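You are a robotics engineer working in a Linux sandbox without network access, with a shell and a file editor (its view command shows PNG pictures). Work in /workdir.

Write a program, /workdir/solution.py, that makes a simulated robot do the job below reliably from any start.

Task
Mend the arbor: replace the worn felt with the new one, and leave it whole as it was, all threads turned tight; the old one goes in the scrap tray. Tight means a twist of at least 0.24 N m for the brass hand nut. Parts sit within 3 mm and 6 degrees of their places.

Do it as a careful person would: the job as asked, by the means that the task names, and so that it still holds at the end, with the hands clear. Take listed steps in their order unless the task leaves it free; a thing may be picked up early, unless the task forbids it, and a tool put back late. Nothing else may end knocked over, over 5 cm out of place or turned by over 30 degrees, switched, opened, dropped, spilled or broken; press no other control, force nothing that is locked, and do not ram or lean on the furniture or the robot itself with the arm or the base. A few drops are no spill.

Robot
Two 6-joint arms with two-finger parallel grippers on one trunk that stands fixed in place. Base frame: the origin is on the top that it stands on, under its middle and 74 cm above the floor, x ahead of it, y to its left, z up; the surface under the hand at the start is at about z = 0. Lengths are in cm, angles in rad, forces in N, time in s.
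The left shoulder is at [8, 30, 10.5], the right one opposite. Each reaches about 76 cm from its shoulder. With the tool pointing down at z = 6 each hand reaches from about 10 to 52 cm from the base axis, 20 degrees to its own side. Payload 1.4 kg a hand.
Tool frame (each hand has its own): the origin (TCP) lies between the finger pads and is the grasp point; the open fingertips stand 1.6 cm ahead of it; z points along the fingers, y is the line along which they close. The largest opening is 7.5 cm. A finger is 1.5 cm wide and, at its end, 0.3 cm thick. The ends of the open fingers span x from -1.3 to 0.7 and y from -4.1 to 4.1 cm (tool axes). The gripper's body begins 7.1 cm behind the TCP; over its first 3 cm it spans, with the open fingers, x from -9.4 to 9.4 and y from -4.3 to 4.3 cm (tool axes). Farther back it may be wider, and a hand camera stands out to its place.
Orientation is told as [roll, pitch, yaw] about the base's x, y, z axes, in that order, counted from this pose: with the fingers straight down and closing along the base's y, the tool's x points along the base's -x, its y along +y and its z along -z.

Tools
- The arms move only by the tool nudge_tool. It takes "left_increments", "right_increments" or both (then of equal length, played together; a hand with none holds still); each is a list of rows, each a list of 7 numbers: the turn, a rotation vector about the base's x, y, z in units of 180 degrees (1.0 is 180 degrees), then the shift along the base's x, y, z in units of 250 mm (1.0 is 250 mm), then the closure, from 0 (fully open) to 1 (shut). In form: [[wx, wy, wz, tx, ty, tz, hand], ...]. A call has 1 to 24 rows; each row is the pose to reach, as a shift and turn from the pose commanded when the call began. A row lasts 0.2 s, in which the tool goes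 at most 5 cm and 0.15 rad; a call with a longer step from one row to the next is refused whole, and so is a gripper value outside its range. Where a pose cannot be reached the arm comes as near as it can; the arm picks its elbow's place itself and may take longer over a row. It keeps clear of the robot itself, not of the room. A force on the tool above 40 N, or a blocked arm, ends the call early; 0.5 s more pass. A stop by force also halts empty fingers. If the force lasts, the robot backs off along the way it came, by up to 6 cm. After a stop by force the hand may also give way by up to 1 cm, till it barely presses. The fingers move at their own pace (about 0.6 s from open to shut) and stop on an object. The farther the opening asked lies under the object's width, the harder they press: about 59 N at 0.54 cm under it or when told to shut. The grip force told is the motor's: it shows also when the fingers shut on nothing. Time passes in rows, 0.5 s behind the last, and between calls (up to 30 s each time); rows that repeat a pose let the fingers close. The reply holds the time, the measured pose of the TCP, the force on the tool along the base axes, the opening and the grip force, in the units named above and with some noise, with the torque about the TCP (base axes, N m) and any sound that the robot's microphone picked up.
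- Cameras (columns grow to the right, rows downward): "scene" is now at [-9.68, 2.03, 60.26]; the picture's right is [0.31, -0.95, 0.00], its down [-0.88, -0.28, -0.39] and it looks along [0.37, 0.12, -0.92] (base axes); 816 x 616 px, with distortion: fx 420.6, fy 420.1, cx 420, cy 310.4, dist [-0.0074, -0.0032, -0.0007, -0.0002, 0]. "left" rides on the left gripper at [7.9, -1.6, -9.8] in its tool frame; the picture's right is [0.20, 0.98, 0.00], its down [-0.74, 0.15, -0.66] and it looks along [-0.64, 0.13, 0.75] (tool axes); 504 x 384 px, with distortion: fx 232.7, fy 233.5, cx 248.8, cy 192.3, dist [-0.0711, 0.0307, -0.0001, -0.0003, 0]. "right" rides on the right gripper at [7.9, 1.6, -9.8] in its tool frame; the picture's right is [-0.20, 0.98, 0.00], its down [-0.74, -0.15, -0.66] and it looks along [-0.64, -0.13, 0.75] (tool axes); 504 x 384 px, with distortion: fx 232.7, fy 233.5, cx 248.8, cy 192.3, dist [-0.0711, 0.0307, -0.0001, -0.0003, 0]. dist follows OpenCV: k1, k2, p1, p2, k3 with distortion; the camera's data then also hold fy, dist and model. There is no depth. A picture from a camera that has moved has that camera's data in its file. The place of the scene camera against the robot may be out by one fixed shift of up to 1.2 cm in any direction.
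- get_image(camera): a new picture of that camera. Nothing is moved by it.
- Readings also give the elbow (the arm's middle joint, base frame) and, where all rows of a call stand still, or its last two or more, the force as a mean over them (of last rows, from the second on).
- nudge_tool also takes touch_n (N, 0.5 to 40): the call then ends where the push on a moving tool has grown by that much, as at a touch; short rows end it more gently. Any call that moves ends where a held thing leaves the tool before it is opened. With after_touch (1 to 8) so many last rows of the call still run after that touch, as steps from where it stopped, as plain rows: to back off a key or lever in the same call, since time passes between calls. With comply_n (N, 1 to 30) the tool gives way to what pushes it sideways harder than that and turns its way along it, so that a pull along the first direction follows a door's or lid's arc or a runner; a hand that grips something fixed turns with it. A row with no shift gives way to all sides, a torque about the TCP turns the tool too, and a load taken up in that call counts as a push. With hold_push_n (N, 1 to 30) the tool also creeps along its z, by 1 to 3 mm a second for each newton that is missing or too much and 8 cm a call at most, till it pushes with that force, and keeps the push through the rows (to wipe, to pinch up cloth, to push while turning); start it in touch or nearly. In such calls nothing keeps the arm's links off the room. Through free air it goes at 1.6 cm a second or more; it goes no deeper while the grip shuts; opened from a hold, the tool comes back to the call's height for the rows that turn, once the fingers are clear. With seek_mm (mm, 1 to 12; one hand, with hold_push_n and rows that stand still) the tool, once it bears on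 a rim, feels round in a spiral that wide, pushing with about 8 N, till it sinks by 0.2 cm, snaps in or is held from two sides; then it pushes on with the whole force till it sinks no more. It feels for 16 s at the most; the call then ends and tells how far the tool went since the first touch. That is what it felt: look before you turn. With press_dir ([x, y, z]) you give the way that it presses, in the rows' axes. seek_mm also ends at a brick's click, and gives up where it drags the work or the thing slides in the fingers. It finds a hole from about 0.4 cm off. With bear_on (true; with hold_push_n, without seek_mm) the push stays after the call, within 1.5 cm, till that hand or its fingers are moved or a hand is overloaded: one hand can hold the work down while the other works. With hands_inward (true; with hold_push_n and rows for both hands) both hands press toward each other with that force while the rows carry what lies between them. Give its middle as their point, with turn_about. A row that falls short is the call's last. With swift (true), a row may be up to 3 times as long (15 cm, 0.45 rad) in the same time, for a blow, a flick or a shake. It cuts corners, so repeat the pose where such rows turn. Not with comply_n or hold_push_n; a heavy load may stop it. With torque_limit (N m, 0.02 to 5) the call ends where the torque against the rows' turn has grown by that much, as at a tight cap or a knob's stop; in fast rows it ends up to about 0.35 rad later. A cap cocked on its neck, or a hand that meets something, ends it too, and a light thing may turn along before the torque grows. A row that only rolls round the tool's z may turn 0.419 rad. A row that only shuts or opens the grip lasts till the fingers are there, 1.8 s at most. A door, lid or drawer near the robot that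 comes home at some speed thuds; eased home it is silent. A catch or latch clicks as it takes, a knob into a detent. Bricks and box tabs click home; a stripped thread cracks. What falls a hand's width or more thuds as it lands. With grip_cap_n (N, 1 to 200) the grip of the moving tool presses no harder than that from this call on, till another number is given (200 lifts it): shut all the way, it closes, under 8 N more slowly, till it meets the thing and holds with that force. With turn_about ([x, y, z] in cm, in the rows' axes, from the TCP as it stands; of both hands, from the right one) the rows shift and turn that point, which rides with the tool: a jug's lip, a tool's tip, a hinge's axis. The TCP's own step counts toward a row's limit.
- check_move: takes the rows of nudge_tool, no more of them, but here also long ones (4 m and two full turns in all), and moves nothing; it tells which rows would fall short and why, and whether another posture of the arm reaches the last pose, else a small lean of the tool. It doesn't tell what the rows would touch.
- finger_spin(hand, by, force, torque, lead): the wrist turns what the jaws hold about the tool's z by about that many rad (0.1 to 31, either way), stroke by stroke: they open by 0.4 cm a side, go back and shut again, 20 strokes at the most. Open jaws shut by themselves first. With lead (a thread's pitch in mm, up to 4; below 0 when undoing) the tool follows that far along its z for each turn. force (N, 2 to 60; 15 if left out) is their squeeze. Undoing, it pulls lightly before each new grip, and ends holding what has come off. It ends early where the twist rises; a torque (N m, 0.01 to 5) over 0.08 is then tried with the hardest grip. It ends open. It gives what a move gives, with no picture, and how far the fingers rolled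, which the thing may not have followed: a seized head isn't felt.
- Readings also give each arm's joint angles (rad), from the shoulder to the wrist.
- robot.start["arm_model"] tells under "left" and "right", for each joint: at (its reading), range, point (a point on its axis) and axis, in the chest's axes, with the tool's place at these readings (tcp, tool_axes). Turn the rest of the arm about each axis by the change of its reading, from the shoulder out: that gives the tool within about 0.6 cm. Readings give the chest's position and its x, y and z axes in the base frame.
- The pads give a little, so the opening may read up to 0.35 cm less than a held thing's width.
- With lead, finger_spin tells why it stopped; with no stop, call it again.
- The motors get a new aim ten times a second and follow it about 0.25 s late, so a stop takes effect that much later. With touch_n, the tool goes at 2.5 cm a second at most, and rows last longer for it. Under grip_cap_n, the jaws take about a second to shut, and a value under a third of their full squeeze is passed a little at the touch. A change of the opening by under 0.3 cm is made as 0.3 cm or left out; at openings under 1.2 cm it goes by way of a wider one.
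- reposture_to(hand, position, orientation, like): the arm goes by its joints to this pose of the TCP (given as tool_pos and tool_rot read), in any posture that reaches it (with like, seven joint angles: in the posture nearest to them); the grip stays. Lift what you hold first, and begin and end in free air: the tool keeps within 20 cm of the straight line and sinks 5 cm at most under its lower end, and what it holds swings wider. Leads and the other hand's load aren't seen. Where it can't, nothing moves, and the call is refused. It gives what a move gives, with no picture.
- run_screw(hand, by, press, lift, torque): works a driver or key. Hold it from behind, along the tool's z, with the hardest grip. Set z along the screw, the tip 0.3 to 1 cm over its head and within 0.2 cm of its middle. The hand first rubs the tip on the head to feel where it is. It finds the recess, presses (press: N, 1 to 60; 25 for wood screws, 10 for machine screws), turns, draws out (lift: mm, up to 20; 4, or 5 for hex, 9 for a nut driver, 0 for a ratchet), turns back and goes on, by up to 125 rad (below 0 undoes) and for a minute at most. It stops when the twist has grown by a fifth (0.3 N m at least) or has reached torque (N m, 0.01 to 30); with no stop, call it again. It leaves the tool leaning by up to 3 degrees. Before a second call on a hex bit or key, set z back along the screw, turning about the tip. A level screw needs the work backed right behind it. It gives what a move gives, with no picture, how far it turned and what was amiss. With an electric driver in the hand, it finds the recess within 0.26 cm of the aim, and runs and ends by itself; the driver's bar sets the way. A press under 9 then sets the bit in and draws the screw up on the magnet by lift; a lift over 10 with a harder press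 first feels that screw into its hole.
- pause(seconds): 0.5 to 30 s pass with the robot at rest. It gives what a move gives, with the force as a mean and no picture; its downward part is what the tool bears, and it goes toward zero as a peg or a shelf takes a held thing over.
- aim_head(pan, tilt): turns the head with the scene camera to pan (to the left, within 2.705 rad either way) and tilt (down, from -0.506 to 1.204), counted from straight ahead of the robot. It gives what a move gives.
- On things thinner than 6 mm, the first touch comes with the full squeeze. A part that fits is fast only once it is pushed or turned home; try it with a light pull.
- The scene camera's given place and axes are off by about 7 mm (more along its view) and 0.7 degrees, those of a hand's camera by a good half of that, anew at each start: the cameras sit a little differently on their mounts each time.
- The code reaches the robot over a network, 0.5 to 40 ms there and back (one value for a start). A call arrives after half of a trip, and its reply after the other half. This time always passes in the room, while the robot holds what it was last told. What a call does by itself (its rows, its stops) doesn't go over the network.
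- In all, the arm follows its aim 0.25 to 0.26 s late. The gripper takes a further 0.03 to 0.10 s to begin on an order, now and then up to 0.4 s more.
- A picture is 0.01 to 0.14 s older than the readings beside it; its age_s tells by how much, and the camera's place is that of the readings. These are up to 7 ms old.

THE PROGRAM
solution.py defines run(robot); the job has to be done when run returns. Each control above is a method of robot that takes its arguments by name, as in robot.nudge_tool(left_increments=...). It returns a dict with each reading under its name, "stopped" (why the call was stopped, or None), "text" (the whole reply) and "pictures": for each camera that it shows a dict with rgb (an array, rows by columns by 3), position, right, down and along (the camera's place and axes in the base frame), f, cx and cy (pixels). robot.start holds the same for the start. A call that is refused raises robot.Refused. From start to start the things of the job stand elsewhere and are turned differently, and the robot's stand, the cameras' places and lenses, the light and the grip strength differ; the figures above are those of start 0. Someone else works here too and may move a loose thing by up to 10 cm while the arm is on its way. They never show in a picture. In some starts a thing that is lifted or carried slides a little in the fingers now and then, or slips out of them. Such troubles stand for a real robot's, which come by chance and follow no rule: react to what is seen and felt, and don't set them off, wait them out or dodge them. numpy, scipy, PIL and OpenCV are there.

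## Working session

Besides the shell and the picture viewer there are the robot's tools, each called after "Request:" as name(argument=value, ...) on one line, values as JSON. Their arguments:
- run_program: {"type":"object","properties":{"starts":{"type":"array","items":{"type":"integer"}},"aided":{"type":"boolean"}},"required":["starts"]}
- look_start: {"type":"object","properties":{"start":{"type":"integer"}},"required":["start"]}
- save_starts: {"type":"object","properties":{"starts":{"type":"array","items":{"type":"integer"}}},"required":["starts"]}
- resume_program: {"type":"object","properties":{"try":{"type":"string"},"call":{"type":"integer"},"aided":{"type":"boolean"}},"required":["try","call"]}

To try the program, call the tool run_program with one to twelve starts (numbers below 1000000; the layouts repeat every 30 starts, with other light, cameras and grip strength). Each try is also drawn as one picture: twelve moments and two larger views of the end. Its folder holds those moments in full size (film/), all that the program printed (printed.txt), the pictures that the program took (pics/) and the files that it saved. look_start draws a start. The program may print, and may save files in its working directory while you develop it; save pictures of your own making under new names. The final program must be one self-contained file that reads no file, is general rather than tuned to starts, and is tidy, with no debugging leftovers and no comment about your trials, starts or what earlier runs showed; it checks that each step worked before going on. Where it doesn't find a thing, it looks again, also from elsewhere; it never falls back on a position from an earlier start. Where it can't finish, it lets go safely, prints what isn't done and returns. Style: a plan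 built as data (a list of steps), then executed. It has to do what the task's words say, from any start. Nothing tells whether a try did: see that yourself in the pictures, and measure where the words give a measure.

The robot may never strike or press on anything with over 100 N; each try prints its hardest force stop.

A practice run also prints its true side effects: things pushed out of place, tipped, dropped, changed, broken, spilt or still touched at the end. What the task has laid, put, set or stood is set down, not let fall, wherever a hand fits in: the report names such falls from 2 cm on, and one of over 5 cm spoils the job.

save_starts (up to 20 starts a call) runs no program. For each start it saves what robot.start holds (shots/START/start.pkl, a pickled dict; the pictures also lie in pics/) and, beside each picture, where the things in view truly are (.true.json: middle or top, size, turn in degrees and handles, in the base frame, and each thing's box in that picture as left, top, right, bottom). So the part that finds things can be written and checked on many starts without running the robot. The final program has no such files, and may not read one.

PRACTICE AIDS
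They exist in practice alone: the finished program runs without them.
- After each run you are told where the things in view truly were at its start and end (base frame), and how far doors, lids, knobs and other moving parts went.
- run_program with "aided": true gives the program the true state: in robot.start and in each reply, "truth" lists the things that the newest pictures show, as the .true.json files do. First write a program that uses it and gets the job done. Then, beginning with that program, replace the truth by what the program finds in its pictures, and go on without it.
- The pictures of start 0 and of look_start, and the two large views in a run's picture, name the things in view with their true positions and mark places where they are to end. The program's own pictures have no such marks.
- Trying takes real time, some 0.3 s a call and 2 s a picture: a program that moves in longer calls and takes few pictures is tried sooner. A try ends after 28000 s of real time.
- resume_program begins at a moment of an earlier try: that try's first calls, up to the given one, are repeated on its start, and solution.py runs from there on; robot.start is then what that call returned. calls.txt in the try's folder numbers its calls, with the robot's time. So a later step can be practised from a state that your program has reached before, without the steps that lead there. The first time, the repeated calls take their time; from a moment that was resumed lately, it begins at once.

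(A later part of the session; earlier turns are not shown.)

```bash
cd /workdir && sed -n 286,350p src/50_job.py && cat src/60_plan.py && cat src/30_arm.py
```

```text
    def router(self, gap=None, without=None):
        shape = hand_shape(self.hand.gap if gap is None else gap)
        if self.held:
            shape = np.vstack([shape, rims_of(self.held, self.grasp, (0.5, 1))])
        return Router(self.hand, shape, self.solids(without))

    def try_travel(self, station, room=1.):
        router, goal = self.router(), np.r_[station, 0.]
        way = router.clearance(goal[None])[0] > room and router.route(goal)
        if way:
            self.hand.go(*way, pace=3.2)
        return bool(way)

    def travel(self, station):
        if not self.try_travel(station, room=0.):
            raise Trouble('there is no clear way')

    def come_above(self, stations, router, merit):
        """Go to above the best of these low stations to which the hand can come straight down; returns its number."""
        above = stations.copy()
        above[:, 2] = np.maximum(TRAVEL_HEIGHTS[0], stations[:, 2] + 4.2)
        room = np.min([router.clearance(stations + share * (above - stations)) for share in np.linspace(0, 1, 4)], 0)
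        lowest = router.points(stations)[..., 2].min(1)
        usable = (room > 0.1) & (lowest > -0.1) & router.reachable(stations) & router.reachable(above)
        ease = np.minimum(room, 2.5) + 2 * np.minimum(room, 0.6) - 0.3 * np.abs(stations[:, 3])
        merit = np.where(usable, merit + ease, -np.inf)
        for _ in range(min(12, usable.sum())):
            best = merit.argmax()
            way = self.router().route(above[best])
            if way and self.hand.can_follow(way + router.poses(stations[[best]])):
                self.hand.go(*way, pace=3.2)
                return best
            merit -= nearness(stations, stations[best])
            merit[best] = -np.inf
        raise OutOfReach('the hand cannot get down there')

    def tool_for(self, place, lever, axes):
        """The tool pose that puts this point of the tool frame at the place, with these axes as far as the wrist allows."""
        axes = self.hand.nearest(Pose(place - axes @ lever, axes)).R
        return Pose(place - axes @ lever, axes)

    def on_axis(self, arbor, underside, part, grasp, roll):
        """The tool pose that has a grasped part upright on the arbor's axis, with its underside at this height."""
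        axes = pointing_down(self.hand.chain.bearing(self.arbor.p) + roll)
        axes = rotation(np.cross(axes @ grasp.R[:, 2], UP)) @ axes
        return arbor @ self.arbor.inverse @ self.tool_for(self.arbor(underside * UP), grasp(-part.height * UP), axes)

    def steer(self, aim, tolerance, tries=4):
        """Look and move until the tool is where aim() wants it."""
        for _ in range(tries):
            goal = aim()
            shift, turn = self.hand.tool.way_to(goal)
            if np.linalg.norm(shift * [1, 1, 0.6]) < tolerance and np.linalg.norm(turn[:2]) < 0.015:
                break
            self.hand.go(goal, pace=1., dither=True)
            if self.hand.force[2] > 12:
                raise Trouble('the hand has met something')
        return goal

    def rise_to(self, height, pace=1.):
        if self.hand.tool.p[2] < height - 0.3:
            self.hand.rise(height - self.hand.tool.p[2], pace=pace)

    # ------------------------------------------------------------ taking and laying down



# ---------------------------------------------------------------- the plan

PLAN = [
    ('find the things on the bench', Job.survey),
    ('calibrate the hand over the arbor', Job.calibrate),
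    ('unscrew the nut and lay it aside', Job.lay_aside, NUT),
    ('take off the flange and lay it aside', Job.lay_aside, FLANGE),
    ('put the worn felt in the scrap tray', Job.scrap, WORN_FELT),
    ('put the new felt on the spindle', Job.slip_on, NEW_FELT),
    ('put the flange back', Job.slip_on, FLANGE),
    ('screw the nut down', Job.screw_on, NUT),
    ('tighten the nut', Job.tighten, NUT),
    ('take the hand away', Job.withdraw),
]
ATTEMPTS = 15


def carry_out(job, name, action, *parts):
    """Try a step until it has worked; returns whether it has."""
    trouble = None
    for _ in range(ATTEMPTS):
        try:
            if trouble:
                job.recover(trouble, *parts)
            action(job, *parts)
            return True
        except (Trouble, ValueError, job.robot.Refused) as error:
            trouble = error
            print(f'{name}: {error}')
    return False


def run(robot):
    job = Job(robot)
    for done, step in enumerate(PLAN):
        if not carry_out(job, *step):
            job.give_up()
            print('Not done:', '; '.join(name for name, *_ in PLAN[done:]))
            return
    print('The arbor is mended.')


# ---------------------------------------------------------------- the left arm

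class Trouble(Exception):
    """Something did not go as it should."""


class Slip(Trouble):
    """The part has left the fingers."""


class Askew(Trouble):
    """The part has to be laid down and taken anew."""


class Unseen(Askew):
    """The hand's camera does not show the arbor where it should be."""


class Jammed(Trouble):
    """The nut has stopped without locking."""


class OutOfReach(Trouble):
    """The hand cannot get to a place."""


def damped_solve(matrices, vectors):
    across = matrices.transpose(0, 2, 1)
    return np.linalg.solve(across @ matrices + 0.1 * np.eye(6), across @ vectors[..., None])[..., 0]


def in_steps(poses, length, angle):
    """The poses, with so many between them that no step shifts or turns by more than this."""
    path = poses[:1]
    for start, end in zip(poses, poses[1:]):
        shift, turn = start.way_to(end)
        count = int(np.ceil(max(np.linalg.norm(shift) / length, np.linalg.norm(turn) / angle, 1e-6)))
        path += [start.moved(shift * k / count, turn * k / count) for k in range(1, count + 1)]
    return path


class Chain:
    """Kinematics of the arm, for many postures at once."""

    def __init__(self, start):
        model = start['arm_model']['left']
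        chest = Pose(np.array(start['chest position']), np.array(start['chest axes']).T)
        self.used = np.linalg.norm(model['axis'], axis=1) > 0.5
        self.rest = np.array(model['at'])[self.used]
        self.low, self.high = np.array(model['range'])[self.used].T
        self.points = chest(model['point'])[self.used]
        axes = np.array(model['axis'])[self.used] @ chest.R.T
        self.axes = axes / np.linalg.norm(axes, axis=1, keepdims=True)
        self.tool = chest @ Pose(np.array(model['tcp']), square_up(np.array(model['tool_axes']).T))

    def forward(self, angles):
        """The tool's places and axes, and how they change with each joint."""
        shift, R = np.zeros((len(angles), 3)), np.tile(np.eye(3), (len(angles), 1, 1))
        points, axes = [], []
        for point, axis, angle in zip(self.points, self.axes, (angles - self.rest).T):
            points.append(R @ point + shift)
            axes.append(R @ axis)
            R = R @ rotation(angle[:, None] * axis)
            shift = points[-1] - R @ point
        places = R @ self.tool.p + shift
        slopes = np.concatenate([np.cross(axes, places - points), axes], 2).transpose(1, 2, 0)
        return places, R @ self.tool.R, slopes

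    def misfit(self, angles, places, axes):
        now, now_axes, slopes = self.forward(angles)
        return np.c_[places - now, Rotation.from_matrix(axes @ now_axes.transpose(0, 2, 1)).as_rotvec()], slopes

    def bearing(self, places):
        return heading(places - self.points[0])

    def inverse(self, places, axes, offsets=0., margin=-1.):
        """Joint angles for tool poses that point about downward, and whether they meet them.

        Where a joint comes within the margin of its end, the tool keeps its place and leans.
        """
        bearing, low, high = self.bearing(places), self.low + margin, self.high - margin
        angles = np.tile(self.rest, (len(places), 1))
        angles[:, 0], angles[:, 5] = -bearing, wrap(heading(-axes[:, :, 0]) - bearing)
        weight = np.repeat([1., 3.], 3)
        for _ in range(30):
            error, slopes = self.misfit(angles + offsets, places, axes)
            slopes *= weight[:, None]
            step = damped_solve(slopes, error * weight)
            free = np.where(step > 0, angles < high, angles > low)
            step = damped_solve(slopes * free[:, None], error * weight)
            angles = np.clip(angles + step / np.maximum(1, np.abs(step).max(1, keepdims=True) / 0.5), low, high)
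            if np.abs(step).max() < 1e-5:
                break
        return angles, (np.linalg.norm(error[:, :3], axis=1) < 0.1) & (np.linalg.norm(error[:, 3:], axis=1) < 0.15)


class Hand:
    """The left hand. Its poses are true ones: sightings of the arbor teach it how its readings are off."""
    DOUBT = np.r_[np.radians([1.5, 1.5, 1.5, 2.5, 2.5, 2.5]), 0.4, 0.4, 0.4]  # of the joints' readings and the arm's place
    NOISE = np.repeat([0.08, 0.005], 3)  # of a sighting's shift and turn
    DITHER = np.outer([12, 12, -9, -9, 6, 6, -4, -4, 2, 0], [1, 1, -1, 1, 1, 1]) / 1000
    ROWS = 24

    def __init__(self, robot):
        self.robot, self.chain = robot, Chain(robot.start)
        self.joint_offsets, self.base_offset, self.sightings = np.zeros(6), np.zeros(3), []
        self.take(robot.start)
        self.closure, self.mat = 1 - min(1, self.gap / OPENING), None
        self.told_mount = self.mount = self.read.inverse @ camera_pose(robot.start['pictures']['left'])

    def take(self, reply):
        axes = Rotation.from_euler('xyz', reply['left_tool_rot']).as_matrix() @ TOOL_DOWN
        self.read = Pose(np.array(reply['left_tool_pos']), axes)
        self.gap, self.force, self.moment = reply['left_finger_gap'], np.array(reply['left_force']), np.array(reply['left_moment'])

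    @property
    def joints(self):
        return self.chain.inverse(self.read.p[None], self.read.R[None])[0]

    @property
    def tool(self):
        return self.tool_at(self.joints)

    def tool_at(self, joints):
        places, axes, _ = self.chain.forward(joints + self.joint_offsets)
        return Pose(places[0] + self.base_offset, axes[0])

    def joints_for(self, places, axes):
        """The joint readings at these poses, and whether they are within reach."""
        return self.chain.inverse(places - self.base_offset, axes, self.joint_offsets, 0.025)

    def nearest(self, pose):
        return self.tool_at(self.joints_for(pose.p[None], pose.R[None])[0])

    def as_read(self, poses, dither=False):
        """The readings at these poses. A dying shake of the joints at the end frees them of their friction."""
        angles, _ = self.joints_for(np.array([pose.p for pose in poses]), np.array([pose.R for pose in poses]))
        if dither:
            angles = np.vstack([angles, angles[-1] + self.DITHER])
        return [Pose(*pose) for pose in zip(*self.chain.forward(angles)[:2])]

    def learn(self, true_tool):
        """Refit the offsets to all sightings, with this one of where the tool is now."""
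        self.sightings.append((self.joints[0], *true_tool))
        angles, places, axes = (np.array(column) for column in zip(*self.sightings))
        trust = 1 / self.NOISE / max(1, len(angles) / 6) ** 0.5
        for _ in range(3):
            offsets = np.r_[self.joint_offsets, self.base_offset]
            error, slopes = self.chain.misfit(angles + self.joint_offsets, places - self.base_offset, axes)
            slopes = np.concatenate([slopes, np.tile(np.eye(6, 3), (len(angles), 1, 1))], 2)
            matrix = np.vstack([*(slopes * trust[:, None]), np.diag(1 / self.DOUBT)])
            offsets += np.linalg.lstsq(matrix, np.r_[(error * trust).ravel(), -offsets / self.DOUBT], rcond=None)[0]
            self.joint_offsets, self.base_offset = offsets[:6], offsets[6:]

    def picture(self):
        picture = take_picture(self.robot, 'left')
        self.read = camera_pose(picture) @ self.told_mount.inverse
        return picture

    def look(self):
        """A new view from the hand, without what the hand itself hides."""
        view = View(self.picture(), self.tool @ self.mount, self.mat)
        cover_hand(view, self.tool, self.gap)
        return view

    def rows(self, origin, readings):
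        ways = (origin.way_to(reading) for reading in readings)
        return [[*map(float, turn / np.pi), *map(float, shift / 25), float(self.closure)] for shift, turn in ways]

    def can_follow(self, poses):
        rows = np.array(self.rows(self.read, self.as_read(poses[::-1 - len(poses) // self.ROWS][::-1])))
        for before, turn in zip(rows[:, :3], rows[1:, :3]):
            if np.linalg.norm(turn - before) > 1:  # past half a turn, the check needs the turn told the long way round
                turn -= 2 * unit(turn)
        return 'fall short' not in self.robot.check_move(left_increments=rows.tolist())['text']

    def send(self, rows, **options):
        reply = self.robot.nudge_tool(left_increments=rows, **options)
        self.take(reply)
        if 'left the tool' in reply['text']:
            raise Slip('the part slipped out of the fingers')
        return reply['stopped']

    def follow(self, poses, pace=3., dither=False, **options):
        """Go through the poses in straight lines, at so many cm a row. Returns why it stopped early."""
        path = in_steps([self.tool, *poses], pace, 0.144)
        readings = in_steps([self.read, *self.as_read(path[1:], dither)], 4.8, 0.149)
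        for first in range(0, len(readings) - 1, self.ROWS):
            stopped = self.send(self.rows(readings[first], readings[first + 1:first + 1 + self.ROWS]), **options)
            if stopped:
                return stopped
        return None

    def go(self, *poses, **options):
        stopped = self.follow(poses, **options)
        if stopped:
            raise Trouble(f'the arm was stopped ({stopped})')

    def rise(self, height, **options):
        self.go(self.tool.moved(height * UP), **options)

    def shut(self, force):
        self.closure = 1.
        self.send(self.rows(self.read, [self.read]), grip_cap_n=force)

    def open(self, gap=OPENING):
        self.closure = 1 - min(1, gap / OPENING)
        self.send(self.rows(self.read, [self.read]))
```

```bash
cd /workdir && cat src/40_route.py && dev/build.sh && dev/resume.sh 062_start2025 124 && grep "^RESUME\|^DROPS" solution.py && sed -n 120,130p runs/062_start2025/calls.txt | cut -c1-200; grep -n "#12[0-9]" runs/062_start2025/trace.txt | cut -c1-200
```

```text
# ---------------------------------------------------------------- keeping clear

Solid = namedtuple('Solid', 'pose half rounding')  # a box by half its sides, widened sideways by the rounding
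WIDE_BERTH = 4.5
SEARCHES = (2.4, 500), (1.8, 1500), (1., 2000)  # margins, with the numbers of waypoints
TRAVEL_HEIGHTS = 7.5, 17.2
ROLL_LIMIT = 1.93
LEVERS = np.array([1, 1, 1, 5, 10])  # the length that each of a station's numbers counts for
WRIST = np.array([-4.4, 0, -16.6])
ARM_RADIUS, LINK_LENGTH = 4., 28.5  # each of the two long links, with its share of the offsets


def post(place, height, radius):
    return Solid(upright([*place[:2], 0]), np.array([0, 0, height]), radius)


def box(pose, middle, half):
    return Solid(pose @ upright(middle), np.array(half, float), 0.)


BEYOND_BENCH = box(upright([0, BENCH[1][1] + 5, 0]), [20, 20, 0], [40, 20, 30])


def distance(solid, points):
    out = np.abs(solid.pose.inverse(points)) - solid.half
    beside = np.linalg.norm(np.maximum(out[..., :2], 0), axis=-1) + np.minimum(out[..., :2].max(-1), 0)
    return np.maximum(beside - solid.rounding, out[..., 2])


def hand_shape(gap):
    """Points on the fingers, the gripper's body and the camera, in the tool frame."""
    points = []
    for z in (1.6, 0.8, 0., -1.2, -2.7, -4., -5.2):
        far = np.interp(z, [-6.4, -2.7, 1.6], [-9.4, -4.4, -0.7])
        thick = np.interp(z, [-5.4, -1.2, 1.6], [2.5, 0.75, 0.3])
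        points += [[x, side * (gap / 2 + y), z] for x in np.linspace(far, 0.6, 3) for y in (0, thick) for side in (-1, 1)]
    half = max(5., gap / 2 + 2.6)
    points += [[x, y, -6.4] for x in np.linspace(-9.4, 0.8, 6) for y in np.linspace(-half, half, 7)]
    points += list(rectangle(5.1, half, -10, 5)[:, :3] - [4.3, 0, 0])
    points += [[8.8 + x, -1.8 + y, -10.8 + z] for x, y, z in product((-6, -4, -2, 0, 1.8), (-1.8, 0, 1.8), (-1.8, 1.8))]
    return np.array(points)


class Router:
    """Ways for the hand among solids. A station is x, y, z, the tool's roll against the arm's bearing, and its lean."""

    def __init__(self, hand, shape, solids):
        self.hand, self.shape, self.solids = hand, shape, solids

    def axes(self, stations):
        return pointing_down(self.hand.chain.bearing(stations[:, :3]) + stations[:, 3], stations[:, 4])

    def poses(self, stations):
        return [Pose(*pose) for pose in zip(stations[:, :3], self.axes(stations))]

    def station(self, pose):
        return np.r_[pose.p, wrap(heading(-pose.R[:, 0]) - self.hand.chain.bearing(pose.p)), np.arcsin(pose.R[2, 0])]

    def reachable(self, stations):
        return self.hand.joints_for(stations[:, :3], self.axes(stations))[1]

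    def points(self, stations):
        return stations[:, None, :3] + self.shape @ self.axes(stations).transpose(0, 2, 1)

    def arm_balls(self, stations):
        """The middles of balls that hold the wrist's motors, one of which stands out away from the shoulder, and the forearm."""
        axes, shoulder = self.axes(stations), self.hand.chain.points[0]
        wrists, back = stations[:, :3] + axes @ WRIST, -axes[:, :, 2]
        across = unit(np.cross(UP, wrists - shoulder))
        outward = unit(np.cross(across, back))
        tops = wrists + 7.4 * np.cross(outward, across)
        half = (tops - shoulder) / 2
        bend = np.sqrt(np.maximum(0, LINK_LENGTH ** 2 - (half ** 2).sum(1, keepdims=True)))
        forearm = bend * unit(np.cross(half, across)) - half
        motors = [wrists + offset for offset in (-4 * back, 0, 3.5 * outward, 7 * outward)]
        return np.stack(motors + [tops + share * forearm for share in (0, 0.25, 0.5)], 1)

    def clearance(self, stations):
        points = np.concatenate([self.points(stations), self.arm_balls(stations)], 1)
        radii = np.where(np.arange(points.shape[1]) < len(self.shape), 0, ARM_RADIUS)
        return np.min([(distance(solid, points) - radii).min(1) for solid in self.solids], 0)

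    @staticmethod
    def apart(a, b):
        return np.linalg.norm((a - b) * LEVERS, axis=-1)

    def between(self, a, b, step):
        return np.linspace(a, b, 2 + int(self.apart(a, b) / step))[1:]

    def waypoints(self, ends, count):
        low, high = TRAVEL_HEIGHTS
        corners = [*ends[:, :2].min(0) - 9, low, -ROLL_LIMIT, 0], [*ends[:, :2].max(0) + 9, high, ROLL_LIMIT, 0]
        above = [[*end[:2], z, end[3], lean] for end in ends for z in np.linspace(low, high, 7) for lean in {0, end[4].round(1)}]
        beside = [np.r_[point[:3], end[3:]] for end in ends for radius in (3, 6) for point in circle(*end[:3], radius, 10)]
        stations = np.vstack([above, beside, np.linspace(*ends, 8)[1:-1], np.random.default_rng(0).uniform(*corners, (count, 5))])
        stations = stations[self.clearance(stations) > 0]
        return stations[self.reachable(stations)]

    def route(self, goal):
        """Poses along a short and roomy way to the goal, or None."""
        ends = np.array([self.station(self.hand.tool), goal])
        way = next(filter(None, (self.search(ends, *search) for search in SEARCHES)), None)
        return way and self.poses(np.vstack([self.between(a, b, 3.) for a, b in zip(way, way[1:])]))

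    def search(self, ends, margin, count):
        """Stations from one end to the other. Near the ends the way may be as tight as they are."""
        tight = self.clearance(ends) - 0.2

        def crowding(stations):
            room, from_ends = self.clearance(stations), self.apart(stations[:, None], ends)
            needed = np.minimum(margin, (tight + 0.15 * np.maximum(0, from_ends - 6)).min(1))
            return np.where(room < needed, np.inf, 1 + 40 * np.maximum(0, 1 - room / WIDE_BERTH) ** 4)

        def toll(a, b):
            stations = self.between(a, b, 1.)
            weight = crowding(stations).mean()
            if weight < np.inf and np.all(self.reachable(stations) | (self.apart(stations, ends[0]) < 3)):
                return self.apart(a, b) * weight
            return np.inf

        nodes = np.vstack([ends, self.waypoints(ends, count)])
        lengths, weights = self.apart(nodes[:, None], nodes), crowding(nodes)
        cost = np.where(lengths < 15, (1 + lengths + 0.05 * lengths ** 2) * (weights[:, None] + weights), np.inf)
        way = cheapest_way(cost, lambda a, b: toll(*nodes[[a, b]]) < np.inf)
        return way and straightened(list(nodes[way]), toll)


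def cheapest_way(cost, is_clear):
    """The nodes of the cheapest way from node 0 to node 1; a leg is checked only once a way would take it."""
    checked = set()
    for _ in range(200):
        before = dijkstra(cost, indices=1, return_predecessors=True)[1]
        if before[0] < 0:
            break
        way = [0]
        while way[-1] != 1:
            way.append(before[way[-1]])
        legs = set(zip(way, way[1:]))
        blocked = [leg for leg in legs - checked if not is_clear(*leg)]
        if not blocked:
            return way
        checked |= legs
        for a, b in blocked:
            cost[a, b] = cost[b, a] = np.inf
    return None


def straightened(way, toll):
    """The way without the corners that can be cut at no cost."""
    kept = way[:1]
    for corner, after in zip(way[1:], way[2:]):
        if toll(kept[-1], after) > 1.02 * (toll(kept[-1], corner) + toll(corner, after)):
            kept.append(corner)
    return kept + way[-1:]
1815 solution.py
124:124 229.1 s nudge_tool
162 292.3 s check_move
RESUME = ('/workdir/runs/062_start2025/log.pkl', 124)
DROPS, DROP_RATE = 2, 0.014
120 225.1 s nudge_tool
121 225.1 s get_image
122 226.1 s nudge_tool
123 227.4 s nudge_tool
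124 229.1 s nudge_tool
125 229.1 s get_image
126 229.9 s nudge_tool
127 232.2 s check_move
128 233.6 s check_move
129 235.0 s check_move
130 236.8 s check_move
222:  #120 pic left
224:  #121 t226 n1 d [ 0.29  0.17 -0.4 ] w0.00 -> [16.32 16.34  2.14] yaw0.218 F [-2.8, 1.8, 5.8] Mz 0.07 gap 5.32
225:   #122 t227 n1 d [0. 0. 0.] w0.00 -> [16.33 16.38  2.13] yaw0.215 F [-0.4, -0.4, 3.2] Mz 0.01 gap 3.44
226:  #123 t229 n6 d [-0.05  0.08  5.65] w-0.00 -> [16.28 16.59  6.97] yaw0.215 F [0.0, 0.6, -1.8] Mz 0.04 gap 3.44
227:   #124 pic left [('brass', [16.8, 17.6, 5.8], 180)]
232:  #125 t230 n1 d [-0.01  0.01  0.83] w-0.00 -> [16.22 16.68  7.84] yaw0.215 F [-1.0, 1.6, -3.3] Mz 0.03 gap 3.44
```

Request:
resume_program(try="062_start2025", call=125, aided=true)

```text
start 2025: the program ran to its end; ended at 482 s after 190 calls; force stops 0; side effects: none; picture: runs/063_start2025/film.png
truly, at the start (base frame, cm): new felt middle [24.6, 24.1, 1.3], turned 174.0 degrees; steel flange middle [19.0, 7.0, 11.5], turned -90.0 degrees; brass hand nut middle [19.0, 7.0, 12.9], turned -90.0 degrees; worn felt middle [19.0, 7.0, 9.7], turned -90.0 degrees; tray top [15.0, -10.0, 0.4], turned -90.0 degrees; leaflet middle [45.0, 10.8, 13.3], turned -98.0 degrees; gauge holder middle [23.0, 50.0, 2.4], turned -90.0 degrees; black clamp knob middle [9.0, 45.0, 1.1], turned 90.0 degrees; blue gauge arm middle [10.4, 53.0, 1.2], turned -86.0 degrees; scrap tray middle [15.0, -10.0, 1.5], turned -90.0 degrees; leaflet middle [41.9, 68.0, 13.3], turned -90.0 degrees; granite gauge stand middle [18.0, 68.0, 9.1], turned -90.0 degrees
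truly, at the end (base frame, cm): new felt middle [25.6, 24.9, 1.3], turned 165.0 degrees; steel flange middle [19.0, 7.0, 11.5], turned -90.0 degrees; brass hand nut middle [2.1, 13.0, 1.0], turned 83.0 degrees; worn felt middle [19.0, 7.0, 9.7], turned -90.0 degrees; tray top [15.0, -10.0, 0.4], turned -90.0 degrees; scrap tray middle [15.0, -10.0, 1.5], turned -90.0 degrees; leaflet middle [45.0, 10.8, 13.3], turned -98.0 degrees; dial gauge middle [23.0, 50.0, 6.2], turned -90.0 degrees; gauge holder middle [23.0, 50.0, 2.4], turned -90.0 degrees
unscrew the nut and lay it aside: the part slipped out of the fingers
unscrew the nut and lay it aside: the brass hand nut lies slanted in the fingers
unscrew the nut and lay it aside: the brass hand nut lies slanted in the fingers
unscrew the nut and lay it aside: the brass hand nut lies slanted in the fingers
unscrew the nut and lay it aside: the brass hand nut lies slanted in the fingers
unscrew the nut and lay it aside: the part slipped out of the fingers
unscrew the nut and lay it aside: the brass hand nut lies otherwise than it seemed
unscrew the nut and lay it aside: the part slipped out of the fingers
unscrew the nut and lay it aside: the brass hand nut lies otherwise than it seemed
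unscrew the nut and lay it aside: the brass hand nut lies otherwise than it seemed
unscrew the nut and lay it aside: the brass hand nut lies otherwise than it seemed
unscrew the nut and lay it aside: the brass hand nut lies otherwise than it seemed
unscrew the nut and lay it aside: the fingers did not close on the brass hand nut
unscrew the nut and lay it aside: the brass hand nut lies slanted in the fingers
unscrew the nut and lay it aside: the brass hand nut lies slanted in the fingers
Not done: unscrew the nut and lay it aside; take off the flange and lay it aside; put the worn felt in the scrap tray; put the new felt on the spindle; put the flange back; screw the nut down; tighten the nut; take the hand away
calls 314 real 249 cpu 70 troubles ['TROUBLE in come_above the part slipped out of the fingers []', 'TROUBLE in come_above the part slipped out of the fingers []', 'TROUBLE in steer the brass hand nut lies otherwise than it seemed [(0.81, 117), (0.91, 139', 'TROUBLE in pick_up the part slipped out of the fingers [(0.46, 136), (0.6, 134), (0.7, 107', 'TROUBLE in steer the brass hand nut lies otherwise than it seemed [(0.94, 155), (0.88, 110', 'TROUBLE in steer the brass hand nut lies otherwise than it seemed [(0.22, 161), (0.23, 161']
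```

```bash
cd /workdir && awk '/#124 pic/{f=1} f' runs/063_start2025/trace.txt | cut -c1-190 | head -230
```

```text
   #124 pic left [('brass', [16.8, 17.6, 5.8], 180)]
  fit_grasp .
  fit_grasp = True
  grasp [ 0.07 -0.    1.75] tilt[19.2  0. ] [(0.76, 99), (0.79, 102)]
recover . brass hand nut
  #125 t244 n1 d [-0.01  0.01  0.83] w-0.00 -> [16.23 16.65  7.85] yaw0.213 F [0.8, -0.2, -2.5] Mz -0.04 gap 3.44
 come_over array 0.00 array
  come_above array . array
    #127 t252 n24 d [-12.97   2.14   7.99] w-2.55 -> [ 3.39 18.6  16.13] yaw-2.372 F [2.5, 0.2, -2.3] Mz -0.04 gap 3.44
    #128 t255 n13 d [-0.39 -7.05 -8.53] w-0.78 -> [ 2.97 11.62  7.34] yaw3.110 F [0.4, -0.5, 0.1] Mz -0.01 gap 3.44
  come_above = .
 come_over = [ 4. 12.  0.]
  #129 pic left [('brass', [4.8, 12.0, 6.2], 122)]
 fit_grasp .
 fit_grasp = True
 set_down [ 4. 12.  0.]
   #130 t256 n3 d [-0.8   0.11 -3.91] w0.00 -> [ 2.25 11.7   3.48] yaw3.112 F [0.6, -0.8, 0.0] Mz -0.02 gap 3.44
   #131 t258 n4 d [-0.01  0.06 -1.16] w0.00 -> [ 2.39 11.66  3.04] yaw3.107 F [-1.6, 0.3, 4.7] Mz 0.04 gap 3.44
    #132 t258 n1 d [0. 0. 0.] w0.00 -> [ 2.33 11.64  2.91] yaw3.102 F [-1.0, 0.5, -1.2] Mz 0.06 gap 4.94
   #133 t260 n3 d [0.05 0.05 4.43] w0.00 -> [ 2.36 11.78  6.97] yaw3.096 F [-2.0, -4.2, -1.4] Mz -0.08 gap 4.94
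   #134 pic left [('brass', [6.0, 12.2, 1.0], 180)]
   find brass hand nut [ 5.68 12.04  1.13] axis[ 0. -0. -1.] [(0.86, 160), (0.77, 117)] 2
pick_up brass hand nut
  #135 t260 n1 d [0. 0. 0.] w0.00 -> [ 2.41 11.81  7.06] yaw3.103 F [1.0, 0.8, -0.5] Mz -0.03 gap 5.34
 come_to_pick brass hand nut
  come_above array . array
    #137 t262 n1 d [ 1.73 -0.03  0.26] w0.03 -> [ 3.96 11.86  7.27] yaw3.135 F [-4.8, -0.5, 0.3] Mz 0.08 gap 5.34
  come_above = .
 come_to_pick = ([ 5.26 12.07  1.87 -1.63  0.7 ],1.45)
   #138 pic left
   find brass hand nut [ 5.79 12.07  1.17] axis[-0. -0. -1.] [(0.88, 112), (0.85, 154)] 2
   #139 t265 n14 d [ 0.17 -0.14 -3.04] w-0.00 -> [ 4.32 11.67  4.22] yaw3.140 F [-1.1, 0.6, -3.4] Mz 0.06 gap 5.34
   #140 pic left
   find brass hand nut [ 5.78 12.12  1.25] axis[-0.  0. -1.] [(0.93, 153), (0.85, 110)] 2
   #141 t268 n11 d [-0.22  0.14  0.14] w0.00 -> [ 4.06 11.77  4.35] yaw3.136 F [0.7, 0.4, -0.2] Mz 0.01 gap 5.34
   #142 pic left
   find brass hand nut [ 5.73 12.13  1.26] axis[ 0.  0. -1.] [(0.92, 154), (0.86, 111)] 2
  #143 t270 n5 d [-0.02 -0.   -2.63] w0.00 -> [ 4.03 11.78  2.4 ] yaw3.133 F [-1.1, 1.7, 6.4] Mz -0.28 gap 5.32
  #144 pic left
  find brass hand nut [ 5.76 12.12  1.14] axis[ 0. -0. -1.] [(0.89, 152), (0.81, 110)] 2
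  #145 t271 n2 d [ 0.02 -0.01 -0.74] w0.00 -> [ 4.03 11.8   2.4 ] yaw3.138 F [0.6, 3.6, 14.5] Mz -0.37 gap 5.32
   #146 t272 n1 d [0. 0. 0.] w0.00 -> [ 4.01 11.51  2.41] yaw-3.141 F [0.1, 1.4, 13.5] Mz -0.13 gap 3.48
  #147 t274 n5 d [0.05 0.05 4.86] w0.00 -> [ 3.85 11.77  5.51] yaw3.138 F [-0.9, 0.0, -3.6] Mz -0.02 gap 3.48
   #148 pic left [('brass', [5.7, 12.2, 4.0], 179)]
  fit_grasp .
  fit_grasp = True
  grasp [-1.09  0.01  1.96] tilt[-37.5  -0. ] [(0.83, 126), (0.83, 125)]
recover . brass hand nut
  #149 t275 n2 d [0.02 0.02 1.8 ] w0.00 -> [ 3.94 11.92  7.26] yaw3.138 F [0.7, -0.5, -1.9] Mz -0.02 gap 3.48
 come_over array 0.00 array
  come_above array . array
    #151 t282 n24 d [12.38  6.79  1.38] w0.97 -> [16.35 18.82  9.03] yaw-2.012 F [0.5, -2.1, -0.2] Mz 0.05 gap 3.44
    #152 t282 n1 d [ 0.57  0.21 -1.08] w0.05 -> [17.   18.98  7.9 ] yaw-1.956 F [0.3, -0.1, 0.0] Mz -0.04 gap 3.44
  come_above = .
 come_over = [17. 19.  0.]
  #153 pic left [('brass', [16.8, 17.9, 7.0], 101)]
 fit_grasp .
 fit_grasp = True
 set_down [17. 19.  0.]
   #154 t283 n3 d [ 0.39  1.15 -4.2 ] w-0.00 -> [17.5  20.22  3.68] yaw-1.957 F [-1.0, -2.4, 0.1] Mz 0.02 gap 3.44
   #155 t285 n4 d [ 0.03  0.01 -1.2 ] w0.01 -> [17.48 20.22  2.61] yaw-1.958 F [-0.4, -0.1, 1.7] Mz 0.0 gap 3.44
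    #156 t286 n1 d [0. 0. 0.] w0.00 -> [17.46 20.11  2.65] yaw-1.960 F [0.7, -0.9, 0.9] Mz -0.02 gap 4.96
   #157 t287 n4 d [-0.08  0.02  5.12] w-0.00 -> [17.31 20.14  7.56] yaw-1.957 F [-0.5, -0.6, -1.9] Mz 0.0 gap 4.96
   #158 pic left [('brass', [17.7, 19.2, 1.8], 90)]
   find brass hand nut [17.43 19.62  2.07] axis[-0.41 -0.91 -0.02] [(0.93, 162), (0.92, 162), (0.92, 161)] 20
pick_up brass hand nut
  #159 t288 n1 d [0. 0. 0.] w0.00 -> [17.3  20.08  7.67] yaw-1.949 F [0.6, 0.2, -1.5] Mz 0.02 gap 5.36
 come_to_pick brass hand nut
  come_above array . array
    #161 t294 n24 d [ 0.62 -1.4   2.74] w2.44 -> [17.89 18.56 10.51] yaw0.623 F [0.1, -0.4, 1.8] Mz -0.04 gap 5.36
    #162 t296 n4 d [-0.26  0.36 -2.77] w0.40 -> [17.69 18.96  7.83] yaw1.021 F [0.2, -0.3, 1.7] Mz -0.02 gap 5.36
  come_above = .
 come_to_pick = ([17.35 19.49  2.91  1.73  0.  ],1.45)
   #163 pic left
   find new felt [25.63 25.18  1.4 ] axis[-0. -0.  1.] [(1.0, 53), (0.29, 58), (0.1, 91)] 3
   find brass hand nut [17.52 19.04  2.06] axis[-0.39 -0.92 -0.  ] [(0.74, 134), (0.73, 134), (0.72, 134)] 20
   #164 t299 n12 d [ 0.02 -0.5  -1.67] w0.01 -> [17.82 18.44  6.04] yaw1.028 F [0.0, -0.4, 0.7] Mz -0.02 gap 5.36
   #165 pic left
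   find new felt [25.58 25.17  1.41] axis[-0. -0.  1.] [(1.0, 58), (1.0, 58), (0.12, 86)] 4
   find brass hand nut [17.5  19.09  1.86] axis[-0.38 -0.92 -0.01] [(0.78, 130), (0.78, 130), (0.78, 128)] 20
  #166 t301 n6 d [-0.05  0.03 -3.19] w-0.00 -> [17.81 18.43  2.81] yaw1.026 F [-1.1, 2.7, -1.8] Mz -0.11 gap 5.36
  #167 pic left
  find brass hand nut [17.39 19.1   1.83] axis[-0.4  -0.92  0.01] [(0.92, 117), (0.92, 117), (0.91, 117)] 20
  #168 t302 n1 d [-0.15  0.05  0.03] w0.00 -> [17.71 18.49  2.76] yaw1.028 F [3.4, 0.1, 2.2] Mz -0.05 gap 5.36
   #169 t303 n1 d [0. 0. 0.] w0.00 -> [17.63 18.55  2.73] yaw1.035 F [-0.6, 3.8, -0.1] Mz -0.09 gap 3.58
  #170 t305 n6 d [-0.07  0.04  5.1 ] w0.00 -> [17.26 18.79  7.67] yaw1.033 F [0.4, 1.5, -1.2] Mz -0.02 gap 3.58
   #171 pic left [('brass', [17.2, 19.4, 6.7], 90)]
  fit_grasp .
  fit_grasp = True
  grasp [-0.18 -0.01  1.53] tilt[56.2 -0. ] [(0.48, 77), (0.47, 80), (0.38, 79)]
recover . brass hand nut
 come_over array 0.00 array
  come_above array . array
    #173 t312 n24 d [-4.34 -0.89  8.12] w-3.07 -> [13.08 17.62 16.09] yaw-2.037 F [-1.1, 1.4, -4.8] Mz 0.07 gap 3.58
    #174 t315 n21 d [-10.08  -6.12  -8.25] w-1.12 -> [ 9.82 16.36 15.67] yaw-2.714 F [0.2, -0.3, 0.6] Mz 0.01 gap 4.78 DROPPED: the held thing left the tool
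    TROUBLE in come_above the part slipped out of the fingers []
recover . brass hand nut
   #175 t316 n1 d [0. 0. 0.] w0.00 -> [ 9.82 16.36 15.67] yaw-2.714 F [0.4, -0.3, 0.5] Mz 0.02 gap 4.78
  #176 t317 n1 d [0. 0. 0.] w0.00 -> [ 9.76 16.34 15.66] yaw-2.714 F [0.5, -1.1, 0.7] Mz 0.02 gap 7.48
 #177 pic left [('brass', [3.0, 8.4, 1.0], 180)]
 find brass hand nut [3.1  8.29 1.21] axis[-0. -0.  1.] [(0.81, 118), (0.77, 162), (0.48, 127)] 20
pick_up brass hand nut
  #178 t318 n1 d [0. 0. 0.] w0.00 -> [ 9.81 16.36 15.67] yaw-2.716 F [-0.7, -0.6, -0.5] Mz 0.0 gap 5.38
 come_to_pick brass hand nut
  come_above array . array
    check left hand would fall short: row 12 (row 12: the arm would meet the robot's body; short by 3.4 cm and 0.0 rad; no clear posture rea
    #181 t321 n6 d [-6.83 -8.22 -7.79] w0.23 -> [2.92 8.28 7.9 ] yaw-2.459 F [-1.2, -2.9, 0.5] Mz 0.1 gap 5.38
  come_above = .
 come_to_pick = ([ 3.63  8.67  1.76 -0.81 -0.7 ],1.45)
   #182 pic left
   find brass hand nut [3.2  8.37 1.14] axis[-0.01 -0.01 -1.  ] [(0.91, 139), (0.81, 117)] 2
   TROUBLE in steer the brass hand nut lies otherwise than it seemed [(0.81, 117), (0.91, 139)]
recover . brass hand nut
  #183 t322 n1 d [0. 0. 0.] w0.00 -> [2.85 8.32 7.85] yaw-2.459 F [1.0, -0.2, 0.3] Mz 0.02 gap 7.48
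pick_up brass hand nut
  #184 t323 n1 d [0. 0. 0.] w0.00 -> [2.88 8.32 7.84] yaw-2.459 F [0.1, -1.7, 0.4] Mz -0.02 gap 5.38
 come_to_pick brass hand nut
  come_above array . array
    check left hand would fall short: row 13 (row 13: the arm would meet the robot's body; short by 4.3 cm and 0.0 rad; no clear posture rea
    #187 t334 n1 d [ 0.2  -0.09  0.04] w0.01 -> [3.02 8.24 7.89] yaw-2.461 F [-1.5, -0.2, -0.3] Mz 0.04 gap 5.38
  come_above = .
 come_to_pick = ([ 3.73  8.76  1.69 -0.81 -0.7 ],1.45)
   #188 pic left
   find brass hand nut [3.2  8.39 1.11] axis[-0.   -0.01 -1.  ] [(0.92, 139), (0.81, 117)] 2
   #189 t338 n14 d [-0.08 -0.14 -3.02] w0.00 -> [3.   8.09 4.79] yaw-2.450 F [-0.3, 1.0, -0.6] Mz -0.04 gap 5.38
   #190 pic left
   find brass hand nut [2.78 8.16 0.97] axis[-0. -0. -1.] [(0.73, 132), (0.69, 131), (0.33, 162)] 40
   #191 t341 n11 d [-0.51 -0.2  -0.07] w-0.00 -> [2.45 7.89 4.74] yaw-2.457 F [0.0, 0.6, 0.3] Mz -0.02 gap 5.38
   #192 pic left
   find brass hand nut [2.78 8.17 0.99] axis[ 0. -0. -1.] [(0.75, 131), (0.62, 132), (0.34, 116)] 20
  #193 t343 n5 d [ 0.03 -0.03 -2.8 ] w-0.00 -> [2.53 7.8  2.34] yaw-2.452 F [0.2, 1.9, 5.8] Mz 0.13 gap 5.36
  #194 pic left
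  find brass hand nut [2.81 8.2  0.95] axis[ 0. -0. -1.] [(0.71, 120), (0.71, 106), (0.7, 107)] 78
  #195 t344 n1 d [-0.02  0.07 -0.4 ] w-0.00 -> [2.52 7.8  2.33] yaw-2.454 F [0.5, 3.2, 8.9] Mz 0.16 gap 5.36
   #196 t345 n1 d [0. 0. 0.] w0.00 -> [2.41 7.61 2.33] yaw-2.456 F [1.6, 2.5, 6.1] Mz 0.05 gap 3.52
  #197 t348 n6 d [-0.01  0.09  5.58] w0.00 -> [2.41 7.95 6.68] yaw-2.454 F [0.6, -0.3, 1.3] Mz 0.01 gap 0.0 stopped in row 6 (left hand): the held thing left the tool; the commanded pose is 
  TROUBLE in pick_up the part slipped out of the fingers [(0.46, 136), (0.6, 134), (0.7, 107)]
recover . brass hand nut
   #198 t349 n1 d [0. 0. 0.] w0.00 -> [2.43 7.93 6.66] yaw-2.454 F [0.4, 0.5, 0.8] Mz -0.01 gap 4.98
  #199 t350 n1 d [0. 0. 0.] w0.00 -> [2.44 7.93 6.66] yaw-2.454 F [0.3, 0.2, -0.6] Mz 0.0 gap 7.48
  #200 t351 n2 d [-0.    0.02  1.24] w0.00 -> [2.4  7.98 7.8 ] yaw-2.452 F [-0.1, 0.3, -0.6] Mz 0.0 gap 7.48
 #201 pic left [('brass', [3.2, 8.7, 1.0], 180)]
 find brass hand nut [3.3  8.68 1.16] axis[-0.01 -0.01 -1.  ] [(0.92, 143), (0.82, 117)] 2
pick_up brass hand nut
  #202 t352 n1 d [0. 0. 0.] w0.00 -> [2.42 7.99 7.81] yaw-2.454 F [0.6, -0.3, -1.4] Mz 0.01 gap 5.38
 come_to_pick brass hand nut
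  come_above array . array
    #204 t357 n21 d [-0.59  0.64 -0.28] w-0.90 -> [1.83 8.56 7.7 ] yaw2.736 F [1.3, -1.1, 1.1] Mz 0.0 gap 5.38
  come_above = .
 come_to_pick = ([ 2.93  8.88  1.9  -1.93  0.7 ],1.45)
   #205 pic left
   find brass hand nut [2.9  8.53 1.31] axis[ 0. -0. -1.] [(0.94, 155), (0.9, 113)] 2
   #206 t358 n14 d [-0.53 -0.14 -3.1 ] w-0.00 -> [1.45 8.48 5.92] yaw2.739 F [0.5, -1.1, 0.7] Mz 0.01 gap 5.38 left hand out of reach, approached as far as the arm can: row 3 (row 3: the arm
   #207 pic left
   find brass hand nut [2.86 8.54 1.21] axis[0. 0. 1.] [(0.88, 110), (0.85, 154)] 2
   TROUBLE in steer the brass hand nut lies otherwise than it seemed [(0.94, 155), (0.88, 110), (0.85, 154)]
recover . brass hand nut
  #208 t360 n1 d [0. 0. 0.] w0.00 -> [1.55 8.52 5.88] yaw2.728 F [0.4, 0.3, 0.3] Mz 0.0 gap 7.48
  #209 t360 n2 d [0.02 0.02 1.65] w0.00 -> [1.51 8.55 7.34] yaw2.722 F [0.6, -0.9, -1.1] Mz 0.0 gap 7.48
pick_up brass hand nut
  #210 t362 n1 d [0. 0. 0.] w0.00 -> [1.52 8.5  7.47] yaw2.728 F [1.3, -0.3, -1.0] Mz 0.02 gap 5.38
 come_to_pick brass hand nut
  come_above array . array
    check left hand would fall short: row 19 (row 19: the arm would meet the robot's body; short by 3.5 cm and 0.0 rad; no clear posture rea
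    check left hand would fall short: row 7 (row 7: the arm would meet the robot's body; short by 3.2 cm and 0.0 rad; no clear posture reach
    check left hand would fall short: row 19 (row 19: the arm would meet the robot's body; short by 4.1 cm and 0.0 rad; no clear posture rea
    #215 t370 n24 d [-6.78  5.72  3.82] w1.87 -> [-5.31 14.26 11.42] yaw-1.586 F [-2.1, -0.7, 1.0] Mz -0.08 gap 5.38
    #216 t372 n9 d [ 6.71 -5.81 -3.23] w0.41 -> [1.51 8.58 7.94] yaw-1.127 F [-3.8, 0.0, 0.3] Mz 0.08 gap 5.38
  come_above = .
 come_to_pick = ([ 2.63  9.15  1.76  0.51 -0.7 ],1.45)
   #217 pic left
   find brass hand nut [3.12 8.34 1.22] axis[-0.    0.01  1.  ] [(0.82, 117), (0.71, 139), (0.55, 119)] 20
   #218 t374 n14 d [ 0.16 -0.55 -3.31] w-0.01 -> [1.55 7.96 5.24] yaw-1.126 F [-0.8, 0.4, 0.3] Mz 0.04 gap 5.38 left hand out of reach, approached as far as the arm can: row 4 (row 4: the ar
   #219 pic left
   find brass hand nut [3.13 8.35 1.17] axis[-0. -0. -1.] [(0.72, 130), (0.65, 134), (0.44, 162)] 40
   TROUBLE in steer the brass hand nut lies otherwise than it seemed [(0.22, 161), (0.23, 161), (0.24, 118)]
recover . brass hand nut
  #220 t375 n1 d [0. 0. 0.] w0.00 -> [1.66 8.01 5.07] yaw-1.133 F [-1.2, -0.5, 0.1] Mz 0.02 gap 7.48
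  #221 t376 n4 d [0.02 0.05 3.  ] w-0.00 -> [1.71 8.01 7.99] yaw-1.136 F [0.3, 0.7, -1.6] Mz -0.04 gap 7.48
pick_up brass hand nut
  #222 t378 n1 d [0. 0. 0.] w0.00 -> [1.68 8.04 7.98] yaw-1.133 F [0.2, -0.2, -1.1] Mz -0.01 gap 5.38
 come_to_pick brass hand nut
  come_above array . array
    check left hand would fall short: row 15 (row 15: the arm would meet the robot's body; short by 4.2 cm and 0.0 rad; no clear posture rea
    check left hand would fall short: row 3 (row 3: the arm would meet the robot's body; short by 4.4 cm and 0.0 rad; no clear posture reach
    #226 t380 n1 d [0.14 0.21 0.12] w-0.08 -> [1.79 8.17 8.29] yaw-1.209 F [-2.2, 0.2, 1.7] Mz 0.1 gap 5.38
  come_above = .
 come_to_pick = ([ 2.96  8.98  1.71  0.41 -0.7 ],1.45)
   #227 pic left
   find brass hand nut [3.12 8.39 1.22] axis[0.   0.01 1.  ] [(0.83, 118), (0.79, 140), (0.5, 119)] 20
   TROUBLE in steer the brass hand nut lies otherwise than it seemed [(0.28, 116), (0.27, 117), (0.23, 139)]
recover . brass hand nut
  #228 t381 n1 d [0. 0. 0.] w0.00 -> [1.83 8.18 8.16] yaw-1.213 F [-1.4, 0.8, -0.2] Mz 0.03 gap 7.48
pick_up brass hand nut
  #229 t382 n1 d [0. 0. 0.] w0.00 -> [1.83 8.21 8.17] yaw-1.220 F [-1.1, -0.3, -0.6] Mz 0.01 gap 5.36
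 come_to_pick brass hand nut
  come_above array . array
    check left hand would fall short: row 12 (row 12: the arm would meet the robot's body; short by 3.5 cm and 0.0 rad; no clear posture rea
    check left hand would fall short: row 13 (row 13: the arm would meet the robot's body; short by 3.8 cm and 0.0 rad; no clear posture rea
    check left hand would fall short: row 7, 16 (row 7: the arm would meet the robot's body; short by 1.0 cm and 0.332 rad; no clear posture
    check left hand would fall short: row 11 (row 11: the arm would meet the robot's body; short by 3.5 cm and 0.0 rad; no clear posture rea
    check left hand would fall short: row 7, 16 (row 7: the arm would meet the robot's body; short by 1.0 cm and 0.314 rad; no clear posture
    check left hand would fall short: row 5 (row 5: the arm would meet the robot's body; short by 4.5 cm and 0.0 rad; no clear posture reach
    check left hand would fall short: row 16 (row 16: the arm would meet the robot's body; short by 1.0 cm and 0.0 rad; no clear posture rea
    check left hand would fall short: row 16 (row 16: the arm would meet the robot's body; short by 3.2 cm and 0.0 rad; another posture of t
    check left hand would fall short: row 3 (row 3: the arm would meet the robot's body; short by 4.3 cm and 0.0 rad; no clear posture reach
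    #240 t398 n16 d [ 1.17  0.04 -0.29] w-1.19 -> [3.08 8.27 7.99] yaw-2.455 F [-0.6, 0.1, 3.3] Mz 0.06 gap 5.36
  come_above = .
 come_to_pick = ([ 3.65  8.78  1.76 -0.81 -0.7 ],1.45)
   #241 pic left
   find brass hand nut [3.42 8.68 1.12] axis[-0.   -0.01 -1.  ] [(0.88, 140), (0.79, 117)] 2
   TROUBLE in steer the brass hand nut lies otherwise than it seemed [(0.79, 117), (0.88, 140)]
recover . brass hand nut
  #242 t399 n1 d [0. 0. 0.] w0.00 -> [3.   8.25 7.94] yaw-2.457 F [0.8, -0.4, 1.3] Mz 0.05 gap 7.44
pick_up brass hand nut
  #243 t400 n1 d [0. 0. 0.] w0.00 -> [3.04 8.27 7.91] yaw-2.456 F [-0.2, 1.4, 1.1] Mz -0.01 gap 5.32
 come_to_pick brass hand nut
  come_above array . array
    #245 t406 n20 d [-1.09  0.36 -0.38] w-0.89 -> [1.93 8.65 7.68] yaw2.744 F [0.1, -0.2, 1.5] Mz -0.04 gap 5.32
  come_above = .
 come_to_pick = ([ 3.05  8.88  1.86 -1.93  0.7 ],1.45)
   #246 pic left
   find brass hand nut [2.87 8.53 1.28] axis[ 0. -0. -1.] [(0.93, 156), (0.87, 113)] 2
   #247 t407 n14 d [-0.67 -0.24 -3.07] w-0.00 -> [1.5  8.46 5.75] yaw2.745 F [-2.9, -1.1, 0.5] Mz 0.02 gap 5.32 left hand out of reach, approached as far as the arm can: row 3 (row 3: the ar
   #248 pic left
   find brass hand nut [2.91 8.57 1.4 ] axis[-0.  0. -1.] [(0.9, 152), (0.87, 110)] 2
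   #249 t408 n12 d [-0.2  -0.01 -1.06] w-0.01 -> [1.42 8.47 5.65] yaw2.746 F [-0.8, -0.5, 2.3] Mz 0.01 gap 5.32 left hand out of reach, approached as far as the arm can: row 1 (row 1: the ar
   #250 pic left
   find brass hand nut [2.88 8.57 1.38] axis[-0. -0. -1.] [(0.93, 152), (0.87, 110)] 2
   #251 t409 n11 d [-0.17  0.01 -0.96] w-0.01 -> [1.43 8.48 5.58] yaw2.738 F [-0.6, 0.1, 0.5] Mz 0.01 gap 5.32 left hand out of reach, approached as far as the arm can: row 1 (row 1: the arm
```

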